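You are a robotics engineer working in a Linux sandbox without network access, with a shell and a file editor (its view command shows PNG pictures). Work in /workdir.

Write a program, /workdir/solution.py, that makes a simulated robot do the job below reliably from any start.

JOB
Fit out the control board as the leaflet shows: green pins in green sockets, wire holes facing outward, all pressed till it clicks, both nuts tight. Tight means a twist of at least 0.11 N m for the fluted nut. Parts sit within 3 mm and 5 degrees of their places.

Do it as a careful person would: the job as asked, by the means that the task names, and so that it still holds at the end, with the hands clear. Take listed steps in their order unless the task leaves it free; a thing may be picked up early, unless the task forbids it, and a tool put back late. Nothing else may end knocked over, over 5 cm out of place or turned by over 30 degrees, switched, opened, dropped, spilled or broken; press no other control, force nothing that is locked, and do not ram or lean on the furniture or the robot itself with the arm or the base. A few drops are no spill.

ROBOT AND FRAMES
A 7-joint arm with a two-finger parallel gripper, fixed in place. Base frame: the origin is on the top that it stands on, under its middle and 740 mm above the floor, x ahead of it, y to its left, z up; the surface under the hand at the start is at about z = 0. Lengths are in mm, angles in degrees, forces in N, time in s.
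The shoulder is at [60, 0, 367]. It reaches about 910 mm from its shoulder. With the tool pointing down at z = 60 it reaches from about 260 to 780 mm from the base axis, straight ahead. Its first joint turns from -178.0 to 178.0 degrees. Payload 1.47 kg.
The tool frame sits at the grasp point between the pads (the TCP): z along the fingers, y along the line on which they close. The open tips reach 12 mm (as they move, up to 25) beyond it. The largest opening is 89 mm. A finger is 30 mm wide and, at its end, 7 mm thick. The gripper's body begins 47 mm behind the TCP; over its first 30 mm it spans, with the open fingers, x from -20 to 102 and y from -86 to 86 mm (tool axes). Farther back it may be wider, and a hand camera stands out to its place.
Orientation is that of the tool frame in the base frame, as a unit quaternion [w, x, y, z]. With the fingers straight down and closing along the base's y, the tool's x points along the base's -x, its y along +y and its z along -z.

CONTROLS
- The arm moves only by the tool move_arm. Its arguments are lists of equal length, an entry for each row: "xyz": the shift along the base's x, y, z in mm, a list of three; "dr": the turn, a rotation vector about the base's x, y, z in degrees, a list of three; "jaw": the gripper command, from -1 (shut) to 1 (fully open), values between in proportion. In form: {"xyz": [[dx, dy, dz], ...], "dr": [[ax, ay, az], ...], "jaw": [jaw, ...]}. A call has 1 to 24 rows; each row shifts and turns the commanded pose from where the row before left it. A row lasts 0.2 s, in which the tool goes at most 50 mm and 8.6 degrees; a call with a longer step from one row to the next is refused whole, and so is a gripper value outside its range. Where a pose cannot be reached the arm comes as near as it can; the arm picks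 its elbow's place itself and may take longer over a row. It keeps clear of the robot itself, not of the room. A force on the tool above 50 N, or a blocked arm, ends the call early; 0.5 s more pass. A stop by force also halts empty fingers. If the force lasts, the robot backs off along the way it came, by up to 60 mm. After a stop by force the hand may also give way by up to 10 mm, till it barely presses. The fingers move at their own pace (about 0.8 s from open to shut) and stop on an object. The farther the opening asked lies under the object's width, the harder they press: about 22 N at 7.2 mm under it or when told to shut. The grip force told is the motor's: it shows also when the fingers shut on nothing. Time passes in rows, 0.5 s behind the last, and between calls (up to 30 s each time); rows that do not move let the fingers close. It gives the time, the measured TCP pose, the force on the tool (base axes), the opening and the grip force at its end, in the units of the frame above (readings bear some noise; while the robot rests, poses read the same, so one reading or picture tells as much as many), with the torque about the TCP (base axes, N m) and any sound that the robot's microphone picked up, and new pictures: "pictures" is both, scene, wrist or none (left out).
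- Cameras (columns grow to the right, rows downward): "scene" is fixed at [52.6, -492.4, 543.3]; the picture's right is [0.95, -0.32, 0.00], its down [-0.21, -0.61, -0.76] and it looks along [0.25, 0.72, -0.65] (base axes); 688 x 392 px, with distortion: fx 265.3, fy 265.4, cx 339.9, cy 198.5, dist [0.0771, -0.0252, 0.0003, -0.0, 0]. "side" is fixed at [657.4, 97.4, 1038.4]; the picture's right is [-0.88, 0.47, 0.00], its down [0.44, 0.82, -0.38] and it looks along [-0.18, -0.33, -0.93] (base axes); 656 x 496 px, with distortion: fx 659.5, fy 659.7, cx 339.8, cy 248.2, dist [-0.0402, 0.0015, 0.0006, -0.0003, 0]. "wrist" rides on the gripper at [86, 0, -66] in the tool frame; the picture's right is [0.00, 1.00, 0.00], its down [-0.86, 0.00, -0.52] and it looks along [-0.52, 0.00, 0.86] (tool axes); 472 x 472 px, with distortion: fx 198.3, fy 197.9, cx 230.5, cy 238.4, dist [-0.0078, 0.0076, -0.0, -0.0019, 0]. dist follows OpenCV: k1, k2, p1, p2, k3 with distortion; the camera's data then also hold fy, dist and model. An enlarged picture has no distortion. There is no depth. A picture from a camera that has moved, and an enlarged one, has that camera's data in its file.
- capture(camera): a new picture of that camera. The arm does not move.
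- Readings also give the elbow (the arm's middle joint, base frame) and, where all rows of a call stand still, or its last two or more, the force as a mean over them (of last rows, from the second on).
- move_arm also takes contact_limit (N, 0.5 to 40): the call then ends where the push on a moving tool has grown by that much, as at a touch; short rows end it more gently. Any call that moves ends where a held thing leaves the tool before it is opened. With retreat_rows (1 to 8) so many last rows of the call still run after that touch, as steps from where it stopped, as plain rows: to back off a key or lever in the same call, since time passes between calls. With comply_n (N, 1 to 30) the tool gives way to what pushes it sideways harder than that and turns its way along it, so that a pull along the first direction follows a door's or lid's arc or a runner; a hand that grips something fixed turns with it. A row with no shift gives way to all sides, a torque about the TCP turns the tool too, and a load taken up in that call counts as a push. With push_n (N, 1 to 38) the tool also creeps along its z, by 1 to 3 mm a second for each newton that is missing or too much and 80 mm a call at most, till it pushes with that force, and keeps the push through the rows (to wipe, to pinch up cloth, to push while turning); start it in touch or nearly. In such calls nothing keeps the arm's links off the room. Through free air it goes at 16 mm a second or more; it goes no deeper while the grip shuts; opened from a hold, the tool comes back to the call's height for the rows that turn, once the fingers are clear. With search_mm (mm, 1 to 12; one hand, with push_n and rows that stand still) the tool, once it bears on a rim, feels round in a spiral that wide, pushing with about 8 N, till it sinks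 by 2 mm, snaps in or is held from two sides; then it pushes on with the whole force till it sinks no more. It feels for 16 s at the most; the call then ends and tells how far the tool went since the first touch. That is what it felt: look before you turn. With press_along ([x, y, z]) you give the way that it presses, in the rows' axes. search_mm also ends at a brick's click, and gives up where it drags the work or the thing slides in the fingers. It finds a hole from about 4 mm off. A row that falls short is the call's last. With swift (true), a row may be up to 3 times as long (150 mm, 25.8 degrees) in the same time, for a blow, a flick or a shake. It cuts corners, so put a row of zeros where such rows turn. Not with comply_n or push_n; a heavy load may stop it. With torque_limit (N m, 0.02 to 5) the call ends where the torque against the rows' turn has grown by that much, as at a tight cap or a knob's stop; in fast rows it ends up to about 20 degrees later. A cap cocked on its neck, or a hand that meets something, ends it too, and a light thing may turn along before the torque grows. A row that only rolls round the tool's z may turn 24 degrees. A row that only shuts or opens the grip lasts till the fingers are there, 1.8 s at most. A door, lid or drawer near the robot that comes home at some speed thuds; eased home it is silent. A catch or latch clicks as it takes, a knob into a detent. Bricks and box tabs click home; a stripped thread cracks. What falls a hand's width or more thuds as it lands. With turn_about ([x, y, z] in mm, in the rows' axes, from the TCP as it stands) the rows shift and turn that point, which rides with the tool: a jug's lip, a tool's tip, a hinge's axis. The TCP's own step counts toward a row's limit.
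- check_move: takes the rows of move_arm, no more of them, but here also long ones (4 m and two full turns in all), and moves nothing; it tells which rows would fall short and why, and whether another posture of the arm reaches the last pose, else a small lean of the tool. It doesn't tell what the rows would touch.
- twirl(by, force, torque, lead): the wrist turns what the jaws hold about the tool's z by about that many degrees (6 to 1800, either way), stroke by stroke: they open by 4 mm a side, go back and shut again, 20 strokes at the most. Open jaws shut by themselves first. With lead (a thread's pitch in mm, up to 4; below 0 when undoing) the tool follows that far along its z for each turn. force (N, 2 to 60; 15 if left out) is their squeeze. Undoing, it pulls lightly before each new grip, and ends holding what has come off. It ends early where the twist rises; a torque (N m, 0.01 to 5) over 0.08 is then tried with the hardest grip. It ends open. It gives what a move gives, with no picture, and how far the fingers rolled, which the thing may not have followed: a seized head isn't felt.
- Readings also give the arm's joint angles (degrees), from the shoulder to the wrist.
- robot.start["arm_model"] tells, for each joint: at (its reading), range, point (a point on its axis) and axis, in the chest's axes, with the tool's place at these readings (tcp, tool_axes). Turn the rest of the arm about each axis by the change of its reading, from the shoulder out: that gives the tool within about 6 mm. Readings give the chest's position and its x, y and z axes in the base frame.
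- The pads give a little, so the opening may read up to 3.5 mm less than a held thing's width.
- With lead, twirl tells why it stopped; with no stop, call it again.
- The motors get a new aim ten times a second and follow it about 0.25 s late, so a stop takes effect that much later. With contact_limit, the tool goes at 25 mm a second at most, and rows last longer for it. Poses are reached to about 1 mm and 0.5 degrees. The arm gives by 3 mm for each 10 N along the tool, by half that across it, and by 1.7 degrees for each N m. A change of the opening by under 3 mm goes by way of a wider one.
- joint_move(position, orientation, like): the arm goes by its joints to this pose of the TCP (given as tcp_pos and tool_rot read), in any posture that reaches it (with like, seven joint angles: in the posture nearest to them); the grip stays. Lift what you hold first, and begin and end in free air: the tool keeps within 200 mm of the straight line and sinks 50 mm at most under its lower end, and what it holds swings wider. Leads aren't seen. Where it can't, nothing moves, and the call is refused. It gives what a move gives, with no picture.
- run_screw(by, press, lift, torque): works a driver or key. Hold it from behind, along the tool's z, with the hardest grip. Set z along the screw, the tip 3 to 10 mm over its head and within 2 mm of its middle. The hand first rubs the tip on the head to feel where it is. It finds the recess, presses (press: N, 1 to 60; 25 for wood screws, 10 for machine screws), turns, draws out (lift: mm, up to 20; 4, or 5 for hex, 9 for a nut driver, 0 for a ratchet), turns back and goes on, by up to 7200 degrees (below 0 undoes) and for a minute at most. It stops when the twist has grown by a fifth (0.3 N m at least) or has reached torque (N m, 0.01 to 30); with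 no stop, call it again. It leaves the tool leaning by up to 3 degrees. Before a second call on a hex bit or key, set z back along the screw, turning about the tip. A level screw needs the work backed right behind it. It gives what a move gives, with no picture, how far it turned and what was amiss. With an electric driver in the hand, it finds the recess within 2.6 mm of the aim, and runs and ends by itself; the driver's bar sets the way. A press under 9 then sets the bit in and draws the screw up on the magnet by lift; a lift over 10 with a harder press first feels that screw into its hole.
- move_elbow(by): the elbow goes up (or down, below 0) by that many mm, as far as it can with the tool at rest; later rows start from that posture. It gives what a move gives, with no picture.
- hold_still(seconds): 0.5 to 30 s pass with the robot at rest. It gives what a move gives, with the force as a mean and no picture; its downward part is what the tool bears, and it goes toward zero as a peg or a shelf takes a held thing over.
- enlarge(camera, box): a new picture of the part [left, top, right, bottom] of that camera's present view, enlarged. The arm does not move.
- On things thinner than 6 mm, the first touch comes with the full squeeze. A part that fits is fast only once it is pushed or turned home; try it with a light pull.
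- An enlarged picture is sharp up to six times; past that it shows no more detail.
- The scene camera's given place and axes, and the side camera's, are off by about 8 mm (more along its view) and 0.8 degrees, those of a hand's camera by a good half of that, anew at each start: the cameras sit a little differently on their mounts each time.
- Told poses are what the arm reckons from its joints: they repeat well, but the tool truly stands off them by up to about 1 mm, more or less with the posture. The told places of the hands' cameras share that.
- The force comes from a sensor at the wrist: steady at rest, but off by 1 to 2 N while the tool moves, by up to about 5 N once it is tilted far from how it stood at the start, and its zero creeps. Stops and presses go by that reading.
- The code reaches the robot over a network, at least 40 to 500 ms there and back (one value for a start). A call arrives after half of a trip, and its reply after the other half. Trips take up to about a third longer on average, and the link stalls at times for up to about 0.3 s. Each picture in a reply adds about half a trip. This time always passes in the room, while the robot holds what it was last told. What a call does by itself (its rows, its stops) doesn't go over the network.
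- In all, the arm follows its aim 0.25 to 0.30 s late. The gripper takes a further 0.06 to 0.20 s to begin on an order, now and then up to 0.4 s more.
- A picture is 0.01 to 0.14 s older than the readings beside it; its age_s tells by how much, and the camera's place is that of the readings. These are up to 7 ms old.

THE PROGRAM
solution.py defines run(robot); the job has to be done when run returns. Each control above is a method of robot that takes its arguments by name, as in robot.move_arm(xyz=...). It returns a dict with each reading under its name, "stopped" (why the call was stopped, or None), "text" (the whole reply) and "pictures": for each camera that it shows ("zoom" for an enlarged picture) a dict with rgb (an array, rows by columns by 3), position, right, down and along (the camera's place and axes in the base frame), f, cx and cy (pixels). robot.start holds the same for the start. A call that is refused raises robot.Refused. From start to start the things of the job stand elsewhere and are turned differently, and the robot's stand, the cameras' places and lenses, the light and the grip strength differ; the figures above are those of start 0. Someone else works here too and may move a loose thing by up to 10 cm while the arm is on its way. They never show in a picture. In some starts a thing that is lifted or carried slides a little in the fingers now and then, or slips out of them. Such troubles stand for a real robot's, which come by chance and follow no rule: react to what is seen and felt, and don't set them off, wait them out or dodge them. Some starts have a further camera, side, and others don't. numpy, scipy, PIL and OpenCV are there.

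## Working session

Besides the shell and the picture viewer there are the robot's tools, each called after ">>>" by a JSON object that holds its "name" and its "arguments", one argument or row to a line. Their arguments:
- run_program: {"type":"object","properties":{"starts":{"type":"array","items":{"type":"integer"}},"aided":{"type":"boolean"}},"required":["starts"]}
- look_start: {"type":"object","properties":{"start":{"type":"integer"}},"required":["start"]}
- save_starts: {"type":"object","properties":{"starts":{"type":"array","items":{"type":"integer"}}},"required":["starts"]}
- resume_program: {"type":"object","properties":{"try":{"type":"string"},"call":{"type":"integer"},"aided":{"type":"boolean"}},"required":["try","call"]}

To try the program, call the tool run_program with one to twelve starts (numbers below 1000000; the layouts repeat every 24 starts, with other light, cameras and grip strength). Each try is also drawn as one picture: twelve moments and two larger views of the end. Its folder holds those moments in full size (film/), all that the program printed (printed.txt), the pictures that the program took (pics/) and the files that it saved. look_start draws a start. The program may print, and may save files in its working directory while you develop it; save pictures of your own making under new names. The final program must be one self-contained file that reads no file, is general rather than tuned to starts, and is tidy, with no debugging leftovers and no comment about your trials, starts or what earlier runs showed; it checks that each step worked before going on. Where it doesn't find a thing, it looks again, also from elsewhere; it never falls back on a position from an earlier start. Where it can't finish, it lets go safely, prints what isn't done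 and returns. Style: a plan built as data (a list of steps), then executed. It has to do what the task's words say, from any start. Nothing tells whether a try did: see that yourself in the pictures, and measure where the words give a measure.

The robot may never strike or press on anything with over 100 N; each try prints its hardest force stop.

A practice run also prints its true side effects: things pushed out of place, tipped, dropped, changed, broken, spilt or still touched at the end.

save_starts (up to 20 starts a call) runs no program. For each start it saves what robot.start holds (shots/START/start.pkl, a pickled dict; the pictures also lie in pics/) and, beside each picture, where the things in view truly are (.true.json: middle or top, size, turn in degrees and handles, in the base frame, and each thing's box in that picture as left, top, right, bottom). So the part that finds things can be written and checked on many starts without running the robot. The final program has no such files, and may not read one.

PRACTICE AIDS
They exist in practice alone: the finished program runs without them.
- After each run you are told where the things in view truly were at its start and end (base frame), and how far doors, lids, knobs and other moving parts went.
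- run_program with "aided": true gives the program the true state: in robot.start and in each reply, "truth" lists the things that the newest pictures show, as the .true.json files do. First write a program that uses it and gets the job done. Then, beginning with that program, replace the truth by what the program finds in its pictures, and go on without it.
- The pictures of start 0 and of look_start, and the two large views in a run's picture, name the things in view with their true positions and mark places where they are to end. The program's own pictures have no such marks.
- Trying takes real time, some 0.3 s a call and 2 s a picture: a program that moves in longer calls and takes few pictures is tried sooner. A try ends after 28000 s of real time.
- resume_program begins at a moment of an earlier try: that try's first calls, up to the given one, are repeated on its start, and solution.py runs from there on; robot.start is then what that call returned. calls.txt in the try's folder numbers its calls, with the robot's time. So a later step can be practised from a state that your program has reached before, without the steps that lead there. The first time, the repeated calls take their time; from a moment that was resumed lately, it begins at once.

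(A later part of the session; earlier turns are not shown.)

```bash
cd /workdir && cat src/i_scout.py; cat shim.py t_steps.py rp.py
```

```text
# ---------------------------------------------------------------- looking round

def stereo_points(first, second, hand):
    """Points in space, and their colours, from two views taken side by side."""
    baseline = second.camera[:3, 3] - first.camera[:3, 3]
    right = baseline / norm(baseline)
    down = np.cross(first.camera[:3, 2] + second.camera[:3, 2], right)
    axes = np.c_[right, down / norm(down), np.cross(right, down / norm(down))]
    span, (width, height) = 128, first.size
    rays = np.dstack([*((np.mgrid[-span:width, 0:height].T - first.size / 2) / first.f).transpose(2, 0, 1), np.ones((height, width + span))]) @ axes.T
    images, masks = [], []
    for view in (first, second):
        pixels = view.project(view.camera[:3, 3] + 500 * rays)
        images.append(np.clip(view.sample(pixels) * 120, 0, 255).astype(np.uint8))
        masks.append(view.shows(pixels, 4) & ~view.lookup(hand, pixels))
    matcher = cv2.StereoSGBM_create(0, span, 5, 600, 2400, 1, 0, 15, 150, 1, cv2.STEREO_SGBM_MODE_HH)
    disparity = matcher.compute(*images) / 16
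    rows, columns = np.nonzero((disparity > 8) & masks[0])
    both = masks[1][rows, np.maximum(columns - disparity[rows, columns].astype(int), 0)]
    rows, columns = rows[both], columns[both]
    points = first.camera[:3, 3] + rays[rows, columns] * first.f * norm(baseline) / disparity[rows, columns, None]
    return points, images[0][rows, columns] / 120 - 0.05


def solid_part(points, cell=10.0):
    """The cells that many points fall in and that hang together in large lumps."""
    cells, counts = np.unique(np.rint(points / cell).astype(int), axis=0, return_counts=True)
    cells = cells[counts >= 3]
    grid = np.zeros(np.ptp(cells, axis=0) + 1, bool)
    index = tuple((cells - cells.min(0)).T)
    grid[index] = True
    lumps = ndimage.label(grid, np.ones((3, 3, 3)))[0][index]
    return cells[np.bincount(lumps)[lumps] > 40] * cell


def blobs(view, mask, least, most, height):
    """Place and area of the patches of a mask whose area in mm² is within bounds; large ones first."""
    closed = cv2.morphologyEx(mask.astype(np.uint8), cv2.MORPH_CLOSE, np.ones((3, 3)))
    _, _, stats, centres = cv2.connectedComponentsWithStats(closed)
    places = view.on_level(centres, height)[1:]
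    areas = stats[1:, cv2.CC_STAT_AREA] * (view.depth(places) / view.f) ** 2
    return [(places[k], areas[k]) for k in np.argsort(-areas) if least < areas[k] < most]


def ring(centre, radius):
    around = np.radians(np.arange(0, 360, 15))
    return centre + radius * np.c_[np.cos(around), np.sin(around), 0 * around]


def silhouette(scene, view, margin=0):
    """The pixels that the bodies of a scene may cover."""
    mask = np.zeros(view.size[::-1], np.uint8)
    for body, pose in scene:
        if view.depth(apply(pose, body.points)).min() > 20:
            cv2.fillConvexPoly(mask, cv2.convexHull(view.project(apply(pose, body.points)).astype(np.int32)), 1)
    return cv2.dilate(mask, np.ones((2 * margin + 1,) * 2)) > 0


class Scout:
    """Moves the hand about, maps the bench and finds the board and the parts."""

    def __init__(self, arm, eye, room):
        self.arm, self.eye, self.room, self.pairs, self.tiles, self.level = arm, eye, room, {}, {}, None
        self.bearing = heading(arm.pose[:3, 3] - arm.kinematics.foot)

    def station(self, bearing, outer):
        radius, lean = (450, 25) if outer else (370, 0)
        return shift(*self.arm.kinematics.foot) @ turn(z=bearing) @ shift(radius, 0, 345) @ turn(z=180) @ turn(y=lean) @ TOOL_DOWN

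    def viewpoint(self, target, yaw, lean, distance):
        tool = turn(z=yaw) @ turn(y=lean) @ TOOL_DOWN
        return shift(*(target - apply(tool @ self.eye.mount, [0, 0, distance]))) @ tool

    def stations(self):
        return [(self.bearing + a, True) for a in (-50, -25, 0, 25, 50)] + [(self.bearing + a, False) for a in (45, 15, -15, -45)]

    def way_to(self, goal, joints, load):
        """Poses and postures that lead to a goal, over higher ground where the direct way is not clear; or None."""
        arm, room = self.arm, self.room
        boxes, points = hand_boxes(arm.opening, arm.opening), room.obstacles()
        boxes = boxes if load is None else np.r_[boxes, [[load.min(0), load.max(0)]]]
        raised = [shift(z=np.clip(260 - pose[2, 3], 0, 110)) @ pose for pose in (arm.pose, goal)]
        up, down = [(pose, arm.kinematics.refine(pose, near)) for pose, near in zip(raised, (arm.joints, joints))]
        high = [(pose, room.posture(pose)) for pose in (self.station(self.bearing, False) @ shift(z=60), self.station(self.bearing, False))]
        detours = [[], [up], [down], [up, down]] + [way for top in high for way in ([top], [up, top], [top, down], [up, top, down])]
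        for extra, detour in product((22, 6), detours):
            legs = detour + [(goal, joints)]
            postures = [arm.joints] + [posture for _, posture in legs]
            if all(p is not None for p in postures) and all(room.way_is_clear(a, b, boxes, points, extra) for a, b in zip(postures, postures[1:])):
                return legs
        return None

    def travel(self, goal, joints=None, load=None):
        """Takes the hand to a pose in free air; where it is hemmed in, it first feels its way upward."""
        arm, joints = self.arm, self.room.posture(goal) if joints is None else joints
        if joints is None:
            raise Trouble("the hand can't get there")
        legs = self.way_to(goal, joints, load)
        if legs is None and arm.pose[2, 3] < 250:
            arm.move(shift(z=100) @ arm.pose, pace=5, contact_limit=8)
            legs = self.way_to(goal, joints, load)
        if legs is None:
            raise Trouble("no clear way was found")
        for pose, posture in legs:
            arm.swing(posture, pose)

    def visit(self, goal):
        """Takes the empty hand to a pose from which to look; False if there is no room or no way."""
        if room_ahead(goal, hand_boxes(FULL_OPENING, FULL_OPENING), self.room.obstacles() + [0, 0, 0, 20], 0, np.zeros(1))[0] < 0:
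            return False
        try:
            self.travel(goal)
        except Trouble:
            return False
        return True

    def take_pair(self, bearing, outer):
        views = [self.eye.whole_view() for aside in (-3.5, 3.5) if self.visit(self.station(bearing + aside, outer))]
        if len(views) == 2:
            self.pairs[bearing, outer] = views, self.eye.hand_mask(views[1]), self.eye.error
        return len(views) == 2

    def map_tall_things(self):
        found = []
        for views, hand, error in self.pairs.values():
            found.append(stereo_points(*[view.moved(inv(error) @ self.eye.error) for view in views], hand)[0])
        points = np.concatenate(found)
        self.level = solid_part(points[np.abs(points[:, 2]) < 10] * [1, 1, 0])
        points = points[(points[:, 2] > 28) & (norm(points - self.arm.kinematics.foot, axis=1) < 1050)]
        for body, pose in self.room.scene():
            points = points[~is_within(body, pose, points, 22)]
        self.room.set_tall(solid_part(points))

    def learn_bench_colour(self, views, hand):
        points, colours = stereo_points(*views, hand)
        level = colours[np.abs(points[:, 2]) < 22]
        if len(level) > 5000:
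            self.eye.bench = np.median(level, axis=0) * views[0].bench
        return len(level) > 5000

    def spot_board(self, sag):
        view = self.eye.whole_view()
        for place, _ in blobs(view, colour_evidence(view.image)[..., COLOUR_NAMES.index("pcb")] > 0.3, 2500, 30000, PCB_TOP):
            sighting = search(BOARD, [np.eye(4)], self.eye.look(place, 165), place, 70, sag=sag)
            if sighting.quality > 0.45 and sighting.agreement > 0.4:
                return sighting.pose
        return None

    def find_board(self):
        for aside in (0, 30, -30, 60, -60, 90, -90, 15, -15, 45, -45):
            place = (self.bearing + aside, True)
            if self.take_pair(*place) and self.learn_bench_colour(*self.pairs[place][:2]):
                self.room.board = self.spot_board(8)
                if self.room.board is not None:
                    return
        raise Trouble("the control board was not found")

    def calibrate(self):
        """Measures how the camera sits on the hand, from the board seen from several sides and from the fingers."""
        arm, eye, room = self.arm, self.eye, self.room
        flat = levelled(room.board, BOARD_LEVEL)
        target, sightings = apply(flat, [0, -15, PCB_TOP]), []

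        def add(body, pose, view, leeway, slack, known):
            sighting = sight(body, pose, view, leeway, slack=slack)
            fit = fit_pose(body, sighting.pose, view, leeway, reaches=(4, 3))
            if fit.quality > (0.58 if known is None else 0.42):
                sightings.append((view.camera @ inv(eye.error), view.camera, body, fit, known))
                eye.error, room.board = solve_mount(sightings, flat)

        for yaw, lean in ((180, 25), (215, 0), (260, 0), (300, 0), (180, 0), (140, 0), (100, 0), (60, 0)):
            tool = self.viewpoint(target, self.bearing + yaw, lean, 300)
            if self.visit(tool):
                add(BOARD, room.board, eye.look(target, 105), [8, 8, 8, 1, 1, 1.5], 12 if len(sightings) < 3 else 5, None)
        if len(sightings) < 3:
            raise Trouble("the board was not seen clearly from enough sides")
        self.travel(self.station(self.bearing + 15, True))
        for opening in (45, 30, 18):
            arm.grip(opening)
            add(fingers_body(arm.opening), arm.pose, eye.look(apply(arm.pose, [8, 0, 10]), opening / 2 + 20), [2, 2, 2, 0.3, 0.3, 0.3], 2.5, arm.pose)
        arm.grip(FULL_OPENING)

    def hunt(self, wanted, place, any_rest):
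        """Looks from one station for parts of the wanted kinds; a kind is struck off as it is found."""
        if self.visit(self.station(*place)):
            view = self.eye.enlarge(self.eye.width * np.array([0.5, 0.29 if place[1] else 0.38]), self.eye.width / 4)
            self.tiles[place] = view, self.pick_out(wanted, view, any_rest)

    def pick_out(self, wanted, view, any_rest):
        """Takes a closer look at each patch of a wanted colour on the bench; gives the mask of bare bench."""
        evidence, hidden = colour_evidence(view.image), self.eye.hand_mask(view)
        bare = ~hidden & (evidence[..., 1:].max(-1) < 0.25)
        hidden |= silhouette(self.room.board_scene(), view)
        for kind in list(dict.fromkeys(wanted)):
            body, mask = kind.body, (evidence[..., kind.colours].max(-1) > 0.3) & ~hidden
            for spot, area in blobs(view, mask, 0.15 * body.radius ** 2, 4 * body.radius ** 2, body.middle[2] / 2):
                known = any(is_within(t.kind.body, t.pose, [spot], 4)[0] for t in self.room.loose if t.kind is not BRACKET or kind is BRACKET)
                if kind in wanted and not known and view.lookup(bare, view.project(ring(spot, 0.75 * np.sqrt(area) + 9))).mean() > 0.3:
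                    close = self.eye.look(spot, 1.4 * body.radius + 10)
                    others = [(fingers_body(self.arm.opening), self.arm.pose)] + self.room.scene()
                    sighting = search(body, kind.rests if any_rest else kind.rests[:1], close, spot, 0.5 * body.radius + 5, others)
                    if sighting.is_convincing():
                        self.room.loose.append(Thing(kind, sighting.pose))
                        wanted.remove(kind)
        return bare

    def map_clutter(self):
        """Sorts the bench into bare places and those where something unknown lies."""
        grid = np.mgrid[-900:900:3.0, -900:900:3.0, 3:4].reshape(3, -1).T + self.arm.kinematics.foot
        seen, bare = np.zeros((2, len(grid)), bool)
        for view, mask in self.tiles.values():
            pixels = view.project(grid)
            shown = view.shows(pixels) & (view.depth(grid) > 50)
            seen[shown] |= ~view.lookup(silhouette(self.room.scene(), view, 3), pixels[shown])
            bare[shown] |= view.lookup(mask, pixels[shown])
        unknown = (seen & ~bare).reshape(600, 600)
        unknown = ndimage.binary_opening(unknown, np.ones((2, 2))) & ~ndimage.binary_erosion(unknown, iterations=5)
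        unknown, bare = grid[unknown.ravel()], thinned(grid[bare], 15)
        for body, pose in self.room.scene():
            unknown = unknown[~is_within(body, pose, unknown, 6)]
        self.room.clutter = thinned(unknown, 4) + 7 * UP
        tree = KDTree(self.level)
        self.room.bare = bare[np.all([tree.query(bare + offset)[0] < 20 for offset in ring(0, 45)[::3]], axis=0)]

    def look_down_on(self, place, radius, distance=340):
        """A picture from well above a place, or None if the hand can't get there."""
        bearing = heading(place - self.arm.kinematics.foot)
        for lean, yaw in product((15, 35), (180, 220, 140, 260, 100)):
            if self.visit(self.viewpoint(place, bearing + yaw, lean, distance)):
                self.arm.grip(FULL_OPENING)
                return self.eye.look(place, radius)
        return None

    def follow_board(self):
        """Makes sure of the board's place, and looks round for it if it has been moved."""
        room, known = self.room, self.room.board
        view = self.look_down_on(apply(known, [0, -15, PCB_TOP]), 125)
        if view:
            sighting = sight(BOARD, levelled(known, BOARD_LEVEL), view, [5, 5, 1, 0.15, 0.15, 3], room.scene()[1:], 10)
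            if sighting.quality > 0.55 and sighting.agreement > 0.4:
                return room.move_board(sighting.pose)
        for place in sorted(self.stations(), key=lambda place: abs(place[0] - self.bearing)):
            pose = self.spot_board(0.5) if self.visit(self.station(*place)) else None
            if pose is not None:
                return room.move_board(pose)
        raise Trouble("the control board was not found again")

    def seek(self, kind, near):
        """Looks again for a part, however it may lie: first round a place, then from every station."""
        wanted, view = [kind], self.look_down_on(near, 170)
        if view:
            self.pick_out(wanted, view, True)
        for place in self.stations():
            if wanted:
                self.hunt(wanted, place, True)

    def survey(self, kinds):
        self.arm.move(shift(z=max(0.0, 380 - self.arm.pose[2, 3])) @ self.arm.pose)
        self.find_board()
        self.bearing = heading(self.room.board[:3, 3] - self.arm.kinematics.foot)
        for place in self.stations():
            self.take_pair(*place)
        self.map_tall_things()
        self.calibrate()
        self.map_tall_things()
        wanted = list(kinds)
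        for place in self.stations():
            self.hunt(wanted, place, False)
        for place in self.stations():
            if wanted:
                self.hunt(wanted, (place[0] + 12, place[1]), True)
        self.map_tall_things()
        self.map_clutter()


# ---- dev shim
import pickle as _pk, time as _tm, os as _os, traceback as _tb
np.set_printoptions(suppress=True,linewidth=200,precision=2)
_log=open('log.txt','w'); _n=[0]; _S={'calls':0}
def log(*a): print(f"[{_S['calls']}]",*a,file=_log,flush=True)
def _overlay(view,scene,name):
    rgb=np.clip((view.image-0.05)*view.bench,0,255); im=(255*(rgb[:,:,::-1]/255.)**0.75).astype(np.uint8).copy()
    b,p=scene[0]; e=visible_edges(b,p,list(scene[1:]),view,step=4)
    for u in e.pixels: cv2.circle(im,tuple(np.round(u).astype(int).tolist()),0,(0,255,255),-1)
    cv2.imwrite(f'v{_S["calls"]:04d}_{name}.jpg',im)
def _name(body):
    for k,v in globals().items():
        if isinstance(v,Kind) and v.body is body: return k
    return 'BOARD' if body is BOARD else 'FINGERS'
_sight=sight; _search=search
def sight(body,pose,view,leeway,others=(),*a,**k):
    s=_sight(body,pose,view,leeway,others,*a,**k); _S['view']=view
    if not _S.get('in'):
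        import sys; fr=sys._getframe(1); me=fr.f_locals.get('self'); arm=getattr(me,'arm',None)
        with open('sights.pkl','ab') as fh: _pk.dump(dict(call=_S['calls'],who=fr.f_code.co_name,name=_name(body),prior=pose,pose=s.pose,q=s.quality,a=s.agreement,leeway=leeway,camera=view.camera,bench=view.bench,tool=arm and arm.pose,opening=arm and arm.opening),fh)
        log('  sight',_name(body),'d',apply(s.pose,body.middle)-apply(pose,body.middle),six_of(s.pose@inv(pose))[3:],'q %.2f a %.2f'%s[1:3]); _overlay(view,[(body,s.pose)]+list(others),_name(body))
    return s
def search(body,rests,view,near,within,others=(),*a,**k):
    _S['in']=1; t=_tm.time(); s=_search(body,rests,view,near,within,others,*a,**k); _S['in']=0
    log('  search',_name(body),len(rests),'at',apply(s.pose,body.middle),'yaw %.0f tilt %.0f'%(heading(s.pose[:,0]),angle_between(s.pose[:3,2],UP)),'q %.2f a %.2f'%s[1:3],'%.1fs'%(_tm.time()-t)); _overlay(view,[(body,s.pose)]+list(others),'s_'+_name(body))
    return s
_slide_of=slide_of
def slide_of(marks,view,tool):
    t=_tm.time(); m,g=_slide_of(marks,view,tool); c=marks.points.mean(0)
    log('  slide',apply(m,c)-c,'pitch %.1f gain %.3f n %d %.1fs'%(six_of(m)[4],g,len(marks.points),_tm.time()-t))
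    rgb=np.clip((view.image-0.05)*view.bench,0,255); im=(255*(rgb[:,:,::-1]/255.)**0.75).astype(np.uint8).copy()
    for u in view.project(apply(tool,marks.points)): cv2.circle(im,tuple(np.round(u).astype(int).tolist()),0,(0,255,255),-1)
    for u in view.project(apply(tool@m,marks.points)): cv2.circle(im,tuple(np.round(u).astype(int).tolist()),0,(255,0,255),-1)
    cv2.imwrite(f'v{_S["calls"]:04d}_slide.jpg',im)
    _pk.dump(dict(points=marks.points,normals=marks.normals,camera=view.camera,f=view.f,centre=view.centre,bench=view.bench,tool=tool,truth=_S.get('truth')),open(f's{_S["calls"]:04d}.pkl','wb'))
    return m,g
class _Robot:
    def __init__(s,r): s.r=r; s.start=r.start; s.Refused=r.Refused
    def __getattr__(s,n):
        def f(**k):
            _S['calls']+=1
            try: r=getattr(s.r,n)(**k)
            except s.Refused as e: log(n,'REFUSED',str(e)[:200]); raise
            if 'truth' in r and n=='enlarge': _S['truth']=r['truth']
            if n=='enlarge' and not _S.get('k'): _S['k']=1; log('enlarge keys',list(r))
            if n=='enlarge' and any(w in r['text'] for w in ('heard','snap','thud')): log('enlarge HEARD',r['text'][:300])
            if n!='enlarge':
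                o={a:b for a,b in k.items() if a not in('xyz','dr','jaw','position','orientation','like')}
                extra={a:b for a,b in r.items() if a not in s.start and a not in('truth','mean force','stops so far') and not a.startswith('stopped') and not a.startswith('joints allow')}
                log(n,len(k.get('xyz',[])) or '',o or '','t',r['time'],r['tcp_pos'],'F',r['contact_force'],'w',r['gripper_width'],r['gripper_force'],'j',(str(np.round(r['joint angles']).astype(int))+(' DEV %.0f'%np.abs(np.array(r['joint angles'])-k['like']).max() if np.abs(np.array(r['joint angles'])-k['like']).max()>25 else '')) if n=='joint_move' else '',(r['stopped'] or '').replace('the force on the tool changed by as much as was asked','TOUCH').split('; the commanded')[0][:140],extra or '','')
            return r
        return f
def _trace(cls,name,fmt):
    f=getattr(cls,name)
    def g(s,*a,**k):
        t=_tm.time()
        try: r=f(s,*a,**k)
        except Trouble as e: log('!!',name,'TROUBLE',e); raise
        log('--',name,fmt(s,a,r),'%.0fs'%(_tm.time()-t)); return r
    setattr(cls,name,g)
def _truth(p):
    T=_S.get('truth')
    if not T: return ''
    L=T if isinstance(T,list) else T.get('things',[])
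    if not L: return ''
    t=min(L,key=lambda t:norm(np.array(t['centre'])-p)); return f"TRUE {t['name']} d {np.array(t['centre'])-p} yaw {t['yaw']} tilt {t['tilt']}"
if 'Fitter' in globals():
    _ln=lambda T:'%.0f'%angle_between(T[:3,2],-UP)
    _hp=lambda s:apply(s.arm.pose@s.hold.pose,s.hold.body.middle)
    _trace(Fitter,'choose',lambda s,a,r:f"{a[0].name}: at {r[0].middle()} lean {_ln(r[0].pose@r[1].tool)}/{_ln(r[1].goal.pose@r[1].tool)} w {r[1].width} area {r[1].area:.0f} {'STAGE' if r[1].goal.onward else ''}")
    _trace(Hand,'close_on',lambda s,a,r:f"vs plan {six_of(s.hold.pose@a[1].tool)} marks {len(s.hold.marks.points)} z {a[0].pose[2,3]:.1f} {_truth(_hp(s))}")
    _trace(Hand,'check_hold',lambda s,a,r:f"{'SLID '+str(apply(s.hold.pose,s.hold.body.middle)-apply(s.hold.taken,s.hold.body.middle))+str(six_of(s.hold.pose@inv(s.hold.taken))[3:]) if r else ''} {_truth(_hp(s))}")
    def _flip(s,a,r):
        t=a[0]
        if len(t.kind.symmetries)>1: return _truth(t.middle())
        _S['in']=1; m=[sight(t.kind.body,t.pose@turn(z=y),_S['view'],AT_REST,s.scene(t),2) for y in (0,180)]; _S['in']=0
        return 'flip q %.2f/%.2f a %.2f/%.2f'%(m[0][1],m[1][1],m[0][2],m[1][2])+' yaw %.0f '%heading(t.pose[:,0])+_truth(t.middle())
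    _trace(Hand,'look_again',_flip)
    _trace(Fitter,'line_up',lambda s,a,r:f"home {r:.1f}")
    _trace(Hand,'set_down',lambda s,a,r:"")
    _trace(Fitter,'standing_in',lambda s,a,r:f"{r is not None}")
    _trace(Hand,'lay_aside',lambda s,a,r:"")
    def _hs(s,a,r):
        st,t=a; out=f"{r:.1f}"
        if len(st.kind.symmetries)==1:
            _S['in']=1; m=[sight(st.kind.body,s.room.board@st.seat@turn(z=y),_S['view'],[0.3,0.3,2,1,1,3],s.scene(t)) for y in (0,180)]; _S['in']=0
            out+=' flip q %.2f/%.2f a %.2f/%.2f'%(m[0][1],m[1][1],m[0][2],m[1][2])
        return out+' '+_truth(apply(s.room.board@st.seat,st.kind.body.middle))
    _trace(Fitter,'height_seen',_hs)
    _trace(Fitter,'recover',lambda s,a,r:"")
    _trace(Scout,'seek',lambda s,a,r:a[0].name)
    _trace(Scout,'survey',lambda s,a,r:f"{len(s.room.loose)} parts, err {six_of(s.eye.error)}")
    _trace(Fitter,'attempt',lambda s,a,r:"DONE "+a[0].name)
    _way=Scout.way_to
    def _wt(s,goal,joints,load):
        r=_way(s,goal,joints,load)
        if r is None:
            log('NO WAY from',s.arm.joints,'to',joints); room=s.room
            _pk.dump(dict(goal=goal,joints=joints,load=load,at=s.arm.joints,pose=s.arm.pose,opening=s.arm.opening,board=room.board,loose=[(_name(t.kind.body),t.pose) for t in room.loose],fitted=[x.name for x in room.fitted]),open(f'noway{_S["calls"]}.pkl','wb'))
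        return r
    Scout.way_to=_wt
    _survey=Scout.survey
    def _sv(s,kinds):
        _survey(s,kinds); room=s.room
        _pk.dump(dict(error=s.eye.error,bench=s.eye.bench,board=room.board,loose=[(_name(t.kind.body),t.pose) for t in room.loose],tall=room.tall,clutter=room.clutter,bare=room.bare,bearing=s.bearing,start={k:v for k,v in s.arm.robot.start.items() if k!='pictures'}),open('world.pkl','wb'))
    Scout.survey=_sv
if 'run' in globals():
    _run=run
    def run(robot):
        t=_tm.time()
        try: _run(_Robot(robot))
        finally: print('real %.0f s'%(_tm.time()-t))
def _load(fitter,robot):
    import glob
    for f in glob.glob('/workdir/data/world*.pkl'):
        w=_pk.load(open(f,'rb'))
        if np.allclose(w['start']['tcp_pos'],robot.start['tcp_pos'],atol=.3) and np.allclose(w['start']['joint angles'],robot.start['joint angles'],atol=.3): break
    else: raise SystemExit('no world')
    room=fitter.room; room.board=w['board']; room.tall=w['tall']; room.tall_tree=KDTree(room.tall); room.clutter=w['clutter']; room.bare=w['bare']
    room.loose=[Thing(globals()[n],p) for n,p in w['loose']]
    for t in room.loose:
        if t.kind is SPACER: room.clutter=room.clutter[norm((room.clutter-t.middle())[:,:2],axis=1)>40]
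    fitter.eye.error=w['error']; fitter.eye.bench=w['bench']; fitter.scout.bearing=w['bearing']
    fitter.arm.move(shift(z=max(0.0, 380 - fitter.arm.pose[2, 3])) @ fitter.arm.pose)
    T=fitter.scout.station(w['bearing']+30,True); fitter.arm.swing(room.posture(T),T)
def run(robot):
    robot=_Robot(robot); t=_tm.time(); fitter=Fitter(robot); _load(fitter,robot)
    try:
        fitter.work_through([PLAN[k] for k in eval(open('/workdir/steps.txt').read())])
    except Trouble as e: print('NOT DONE',e)
    fitter.withdraw()
    print('real %.0f'%(_tm.time()-t))
"""replay helpers"""
import pickle,json,glob,os,re,numpy as np,cv2
from mont import mont
for _f in sorted(os.listdir('/workdir/src')):
    if _f.endswith('.py'): exec(compile(open('/workdir/src/'+_f).read(),_f,'exec'))
np.set_printoptions(suppress=True,linewidth=200,precision=2)
KINDS={k:v for k,v in list(globals().items()) if isinstance(v,Kind)}
def sights(run):
    f=open(f'/workdir/runs/{run}/sights.pkl','rb'); L=[]
    while True:
        try: L.append(pickle.load(f))
        except EOFError: return L
@cache
def zooms(run):
    files=sorted(glob.glob(f'/workdir/runs/{run}/pics/*_zoom.json'),key=lambda p:int(os.path.basename(p).split('_')[0]))
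    logged={int(m[1]) for l in open(f'/workdir/runs/{run}/log.txt') for m in [re.match(r'\[(\d+)\] (move_arm|joint_move|twirl|hold_still)',l)] if m}
    calls=[n for n in range(1,5000) if n not in logged]
    return dict(zip(calls,files))
def view_of(run,call,camera,bench):
    p=zooms(run)[call][:-5]
    pic=json.load(open(p+'.json')); pic['rgb']=cv2.imread(p+'.png')[:,:,::-1]
    return View(pic,camera,bench)
def ov(view,scene,which=(0,),S=1):
    rgb=np.clip((view.image-0.05)*view.bench,0,255); im=(255*(rgb[:,:,::-1]/255.)**0.75).astype(np.uint8).copy()
    if S!=1: im=cv2.resize(im,None,fx=S,fy=S,interpolation=cv2.INTER_CUBIC)
    for k in which:
        b,p=scene[k]; e=visible_edges(b,p,[s for i,s in enumerate(scene) if i!=k],view,step=4)
        for u in e.pixels: cv2.circle(im,tuple(np.round((u+0.5)*S-0.5).astype(int).tolist()),0,(0,255,255),-1)
    return im
```

```bash
cd /workdir && cat t_ins.py; python3 t_ins.py runs/02[0-3]* 2>&1 | grep -i -A0 radio | cut -c1-330 | head -30; cat t_x.py | head -60; cat lg.py
```

```text
import sys,re
for run in sys.argv[1:]:
    out=[]; cur=''
    for l in open(f'runs/{run}/log.txt'):
        if '-- line_up' in l: home=float(re.search(r'home ([\d.]+)',l)[1]); cur+=' |'
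        m=re.search(r"move_arm \d+ \{'(contact_limit': (?:9|10|11|12|14|20|5|4.5)|push_n': \d+, 'search)[^}]*\} t \S+ \[(\S+), (\S+), (\S+)\]",l)
        if m and cur and 'row' in l and ('push' in m[1] or cur.endswith('|') or float(m[1].split()[-1])>5.5):
            went=re.search(r"first touch': (\[.*?\])",l)
            cur+=(' S'+(went[1].replace(' ','') if went else '') if 'push' in m[1] else ' c'+m[1].split()[-1])+('' if '14' in m[1] or '20' in m[1] else '@%.1f'%(float(m[4])-home))
        if 'heard' in l: cur+='*'+re.search(r"'heard': '(.*?)'",l)[1]
        if 'attempt TROUBLE' in l: cur+=' !!'
        if 'DONE' in l: out.append(l.split('DONE')[1].rsplit(' ',1)[0].replace('terminal block in','T').replace('driver in','D').replace('fuse in','F')+cur); cur=''
    print(run,';'.join(out))
def run(robot):
    robot=_Robot(robot); f=Fitter(robot); _load(f,robot); arm=f.arm
    def probe(self,step,seat):
        self.hover(self.hold.tool_for(self.room.board@seat)); home=self.line_up(step,seat)
        arm.move(shift(z=home+7-arm.pose[2,3])@arm.pose,pace=2); out=[]; f0=np.array(arm.wait(3)['contact_force']); p0=arm.pose[:3,3].copy()
        for k in range(30):
            r=arm.rows([[0,0,-0.5],[0,0,0],[0,0,0]],np.zeros((3,3))); F=np.array(r['contact_force'])-f0
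            out.append('%.1f:%.1f(%.1f,%.1f|%.1f,%.1f)%s'%(arm.pose[2,3]-home,F[2],*(arm.pose[:3,:3].T@F)[:2],*(arm.pose[:3,:3].T@(arm.pose[:3,3]-p0))[:2],'*' if r.get('heard') else ''))
            if arm.clicked or F[2]>18: break
        print(step.name,' '.join(out)); self.check_hold(); self.lower(arm.pose[2,3]+0.01,5) if 0 else None
        arm.move(shift(z=F[2]/3.3*0.8)@arm.pose,pace=1); self.let_go(self.room.board@seat)
    for k in (10,0):
        PLAN[k].put=probe
    try: f.work_through([PLAN[10],PLAN[0]])
    except Trouble as e: print('NOT DONE',e)
import sys,re
L=open(f'runs/{sys.argv[1]}/log.txt').read().split('\n'); a,b=int(sys.argv[2]),int(sys.argv[3]); brief=len(sys.argv)>4
n=0
for l in L:
    m=re.match(r'\[(\d+)\]',l)
    if m: n=int(m[1])
    if a<=n<=b:
        if re.search(r"move_arm (1 |2 \{'contact_limit': 4\}) ?t .* j\s*$",l) and (brief or 'contact' in l): continue
        if brief and re.search(r"(move_arm|joint_move) .* j\s*(\[.*\])?\s*$",l): continue
        l=re.sub(r"\{'contact_limit': ([\d.]+)\}",r"c\1",l).replace('move_arm','m').replace('joint_move','J').replace(', ',' ')
        print(re.sub(r' +',' ',l)[:int(__import__('os').environ.get('W',170))])
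```

```bash
cd /workdir && python3 t_ins.py $(cd runs; ls -d 02[0-2]*) 2>&1 | tr ';' '\n' | grep -i -E "radio|bracket" | cut -c1-250; head -c 1800 runs/023*/printed.txt
```

```text
 radio module | c9@4.4 S[0.3,2.3,-2.8]@1.4*snap
 fan bracket | c5@-0.1
 radio module | c9@4.0 S[0.0,-0.1,-3.1]@0.6*snap
 fan bracket | c5@-1.1
 radio module | c9@2.9 | c9@3.6*snap
 fan bracket | c5@-0.4
 radio module | c9@2.7 | c9@3.7 | c9@4.3 c14*snap
 radio module | c9@4.3 S[0.1,2.2,-2.6]@1.5*snap
 fan bracket | c5@0.2
 radio module | c9@4.9 S[-2.8,-2.9,-3.0]@1.6 c14*snap
 fan bracket | c5@14.0 S[-0.2,0.4,-13.7]@0.3
 radio module | c9@3.8 c14 c20 !! c14*snap
 fan bracket | c5@0.8
 radio module | c9@5.5 c14 c20 !! !! | c9@6.0 S[-0.1,1.6,-4.6]@0.9*snap
 fan bracket | c5@15.2 | c5@15.2 | c5@16.3 S[2.2,-2.0,-7.1]@8.7 !! | c5@17.1 | c5@16.5 S[0.2,0.4,-6.7]@10.2
 radio module | c9@3.1 c14 c20*snap
 fan bracket | c5@0.4
==> runs/023_start0/printed.txt <==
radio module 6.4:-0.1(0.0,0.1|0.0,0.0) 5.9:1.2(0.2,-0.4|-0.0,-0.1) 6.0:1.1(-0.1,-0.7|-0.0,-0.3) 5.7:1.7(-0.3,-0.3|-0.0,-0.3) 5.2:2.2(-0.3,-0.1|-0.0,-0.3) 4.7:3.5(0.0,0.1|-0.1,-0.2) 4.7:3.5(0.0,0.2|-0.1,-0.2) 4.5:5.0(1.1,-0.6|-0.1,-0.1) 4.5:4.8(1.0,-0.6|-0.1,-0.1) 3.8:7.0(1.1,0.9|-0.0,-0.3) 3.8:7.0(1.0,0.9|-0.0,-0.3) 3.8:7.6(1.8,-0.0|-0.0,-0.3) 3.2:8.7(2.1,0.1|-0.0,-0.2) 3.2:8.7(2.3,0.1|-0.0,-0.2) 2.8:9.9(2.6,1.5|-0.0,-0.3) 2.7:10.3(3.0,0.3|-0.0,-0.2) 2.0:12.2(3.6,0.7|0.0,-0.5) 2.0:12.4(3.7,0.6|0.0,-0.5) 1.8:13.0(4.0,0.7|-0.1,-0.5) 1.8:13.0(3.8,0.6|-0.1,-0.5) -0.9:9.8(2.8,0.0|-0.2,-0.5)*
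driver in X 5.8:0.0(-0.1,0.1|-0.1,0.1) 5.9:0.1(0.0,0.3|0.0,0.1) 5.9:-0.1(0.2,0.1|0.0,0.1) 4.9:-0.1(0.1,-0.0|0.3,-0.0) 4.9:-0.3(-0.0,0.0|0.3,-0.0) 3.8:-0.1(-0.0,-0.3|0.2,-0.0) 3.8:0.0(0.1,-0.0|0.2,-0.0) 2.8:-0.2(-0.1,-0.1|-0.0,0.0) 2.8:-0.2(0.1,0.1|-0.0,0.0) 1.6:0.1(0.2,0.1|0.2,0.2) 1.6:-0.1(0.0,0.1|0.2,0.1) 1.3:1.8(-0.0,-0.1|-0.1,0.0) 1.3:2.2(0.0,-0.1|0.1,0.1) 1.3:2.7(0.2,0.2|-0.0,0.1) 0.3:3.2(0.3,0.5|0.1,0.2)*

==> runs/023_start11/printed.txt <==
radio module 6.5:0.2(-0.1,-0.1|0.0,0.0) 5.9:0.8(0.7,-1.1|-0.2,0.2) 5.9:0.7(0.7,-1.1|-0.2,0.2) 5.4:1.6(-1.2,-0.9|-0.3,0.2) 5.4:1.5(-1.1,-0.9|-0.2,0.2) 4.5:3.2(0.1,0.4|-0.4,0.0) 4.5:3.3(0.2,0.4|-0.4,0.0) 4.5:4.0(-0.5,-0.1|-0.3,0.1) 4.4:4.1(-0.4,-0.2|-0.3,0.1) 4.2:5.7(0.1,0.3|-0.4,0.1) 4.2:5.7(0.1,0.3|-0.4,0.1) 3.7:7.6(1.0,0.9|-0.4,0.1) 3.6:7.4(0.9,0.9|-0.4,0.1) 3.2:7.7(1.1,1.0|-0.5,0.0) 3.1:8.2(1.3,1.2|-0.4,0.1) 2.6:8.6(1.5,1.4|-0.5,0.1) 2.6:8.6(1.6,1.3|-0.5,0.1) 2.3:10.4(2.2,1.9|-0.7,-0.1) 2.3:10.5(2.1,1.8|-0.7,-0.1) 1.9:12.0(3.0,2.3|-0.8,-0.1) 1.8:12.8(3.3,2.4|-0.8,-0.1) 1.8:12.6(3.2,2.5|-0.8,-0.1) -0.1:10.5(2.3,2.0|-0.8,0.2)*
driver in X 7.5:0.1(0.1,-0.1|0.0,0.0) 6.5:0.1(0.1,-0.0|-0.1,0.0) 6.5:-0.1(0.1,-0.1|-0.1,0.0) 6.2:2.1(0.0,-0.3|-0.3,-0.1) 6.2:2.8(0.2,-0.2|-0.4,-0.1) 6.2:4.7(1.0,0.1|-0.6,-0.1) 6.1:4.5(0.5,-0.2|-0.8,0.1) 6.0:6.2(1.0,-0.9|-0.9,-0.3) 6.0:5.8(0.4,-0.4|-1.2,-0.2) 2.6:0.0(-0.1,-0.2|0.1,0.3) 2.4:0.0(0.1,0.1|-0.3,0.1) 1.1:-0.1(0.0,0.1|-0.5,0.1) 1.1:0.0(0.1,-0.1|-0.5,0.1) 0.2:0.2(-0.0,-0.1|-0.6,0.1) 0.2:0.2(-0.0,-0.2|-0.5,0.1) 0.1:2.4(0.3,0.1|-0.7,0.0) 0.1:2.5(0.1,-0.1|-0.7,0.0) 0.1:4.7(1.1,0.4|-0.9,0.0) 0.4:4.4(0.7,0.4|-1.1,0.2) 0.3:5.9(-0.1,0.7|-1.1,0.1) 0.3:5.9(0.1,0.7|-1.1,0.1) 0.3:5.9(-0.1,0.7|-1.1,0.1) 0.3:7.7(0.5,1.0|-1.2,0.1) 0.2:9.9(1.5,1.3|-1.5,0.0) 0.0:9.6(1.1,1.3|-1.7,0.0) 0.0:9.4(0.7,1.2|-1.9,0.1) 0.0:11.7(2.4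,1.8|-2.6,0.2) 0.0:11.1(0.6,1.8|-2.9,0.3) 0.0:12.9(1.4,2.0|-3.1,0.2) -0.1:12.7(0.9,2.0|-3.3,-0.1)
driver in X: the part did not click home
driver in X 5.9:0.5(-0.1,-0.1|0.0,0.2) 5.9:0.7(-0.1,0.0|0.0,0.3) 5.8:2.4(0.3,0.0|-0.1,0.2) 5.8:2.5(0.1,-0.0|-0.1,0.2) 3.9:0.3(0.1,-2.6|-0.2,-0.8) 3.8:0.1(0.0,-2.7|-0.3,-0.6) 3.7:0.0(-0.1,-2.7|-0.3,-0.6) 2.5:0.4(0.2,-2.5|-0.5,-0.7) 2.6:0.0(-0.6,-2.4|0.0,-0.7) 1.9:0.2(0.2,-2.7|-0.3,-0.6) 1.8:0.1(0.0,-2.6
==> runs/023_start4/printed.txt <==
radio module 6.9:0.0(0.0,0.0|0.0,0.0) 6.1:0.1(-0.2,0.0|0.2,-0.2) 6.1:0.2(-0.2,0.0|0.2,-0.2) 5.6:1.7(0.1,0.1|-0.0,-0.1) 5.6:1.6(0.0,-0.1|-0.0,-0.1) 5.2:2.3(0.3,0.2|-0.0,-0.1) 4.9:2.8(0.3,0.2|0.1,-0.2) 4.3:4.2(0.8,0.4|0.3,-0.0) 4.3:4.3(0.8,0.5|0.3,-0.0) 4.1:5.7(1.2,0.9|0.3,-0.1) 4.1:5.8(1.3,0.8|0.3,-0.1) 3.4:7.8(1.8,1.1|0.2,-0.4) 3.4:7.7(1.9,1.1|0.2,-0.4) 3.3:8.1(1.8,0.1|0.2,-0.3) 2.8:8.9(2.0,0.2|-0.0,-0.1) 2.8:8.9(2.0,0.2|-0.0,-0.1) 2.6:10.0(2.3,0.2|-0.0,-0.1) 2.5:10.0(2.4,0.3|-0.0,-0.1) 2.0:11.9(2.9,0.8|0.2,-0.4) 2.0:11.8(2.9,0.7|0.2,-0.4) 1.8:12.7(3.3,1.0|0.2,-0.4) -0.3:10.2(2.5,0.4|0.3,-0.3)*
driver in X 6.7:0.0(0.0,0.0|0.0,0.0) 6.0:0.1(0.0,0.2|-0.2,-0.0) 6.0:-0.1(0.0,0.1|-0.2,-0.0) 6.0:0.0(0.0,0.1|-0.2,-0.0) 5.0:0.0(0.1,-0.0|-0.1,-0.1) 5.0:0.1(0.0,0.2|-0.1,-0.1) 4.1:0.1(-0.4,0.1|-0.4,-0.2) 4.0:0.1(-0.7,0.1|-0.4,-0.2) 2.7:0.0(-0.5,0.1|-0.3,-0.0) 2.7:0.0(-0.3,0.1|-0.3,-0.0) 1.7:-0.1(-0.2,0.0|-0.5,-0.2) 1.8:0.0(0.0,0.0|-0.5,-0.2) 1.2:1.2(-0.1,-0.1|-0.7,-0.3) 1.1:2.5(0.3,0.0|-0.6,-0.3) 1.1:2.5(0.0,0.0|-0.6,-0.3) 0.0:3.3(0.8,0.3|-0.7,-0.3)*

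==> runs/023_start9/printed.txt <==
radio module 6.3:0.1(0.2,0.0|-0.1,-0.0) 6.3:-0.1(0.4,-0.3|-0.1,-0.0) 5.7:0.9(-0.8,-0.4|0.0,-0.2) 5.3:2.3(-1.4,0.6|-0.1,-0.0) 5.3:2.1(-1.5,0.7|-0.1,-0.0) 5.1:2.0(-1.2,0.3|-0.1,-0.1) 4.9:2.3(-1.0,0.2|-0.1,-0.1) 4.3:3.7(-1.4,0.7|0.0,-0.1) 4.3:3.6(-0.9,0.6|0.0,-0.1) 4.2:5.0(-0.9,0.9|0.0,-0.2) 3.8:6.8(0.3,1.3|0.0,-0.3) 3.8:6.8(0.1,1.4|0.0,-0.3) 3.7:7.8(0.4,1.6|-0.3,-0.4) 3.1:8.7(0.7,1.3|0.0,-0.6) 3.1:8.4(0.7,1.7|0.0,-0.6) 2.8:9.5(1.6,1.8|0.1,-0.7) 2.8:9.9(1.5,1.8|0.1,-0.7) 2.7:10.2(1.4,2.1|0.1,-0.7) 1.8:11.5(1.9,2.6|-0.1,-0.6) 1.8:11.6(1.9,2.1|-0.1,-0.6) 1.6:12.4(2.3,2.9|-0.1,-0.6) 0.0:10.8(1.9,2.0|0.2,-0.9)*
driver in X 6.0:0.1(-0.4,-0.4|-0.3,0.1) 6.1:-0.1(-0.3,-0.2|-0.3,-0.0) 6.1:0.2(-0.4,-0.2|-0.3,0.1) 5.1:0.0(-0.3,-0.6|0.0,0.1) 5.1:0.2(-0.4,-0.8|0.0,0.1) 4.6:0.9(-1.2,-0.7|-0.4,-0.0) 4.5:0.7(-1.4,-1.1|-0.4,-0.0) 3.4:1.1(-1.3,-2.4|-0.6,0.1) 3.2:0.7(-1.7,-2.6|-0.6,0.1) 2.1:1.1(-1.4,-2.6|-0.5,0.2) 1.9:0.4(-1.4,-2.4|-0.5,0.2) 1.3:1.4(-0.8,-1.7|-0.5,-0.0) 1.2:2.0(-0.3,-1.0|-0.5,-0.1) 1.1:3.2(-0.3,-2.4|-0.6,0.1) 0.5:2.7(-2.3,-2.0|-0.8,-0.3)*
```

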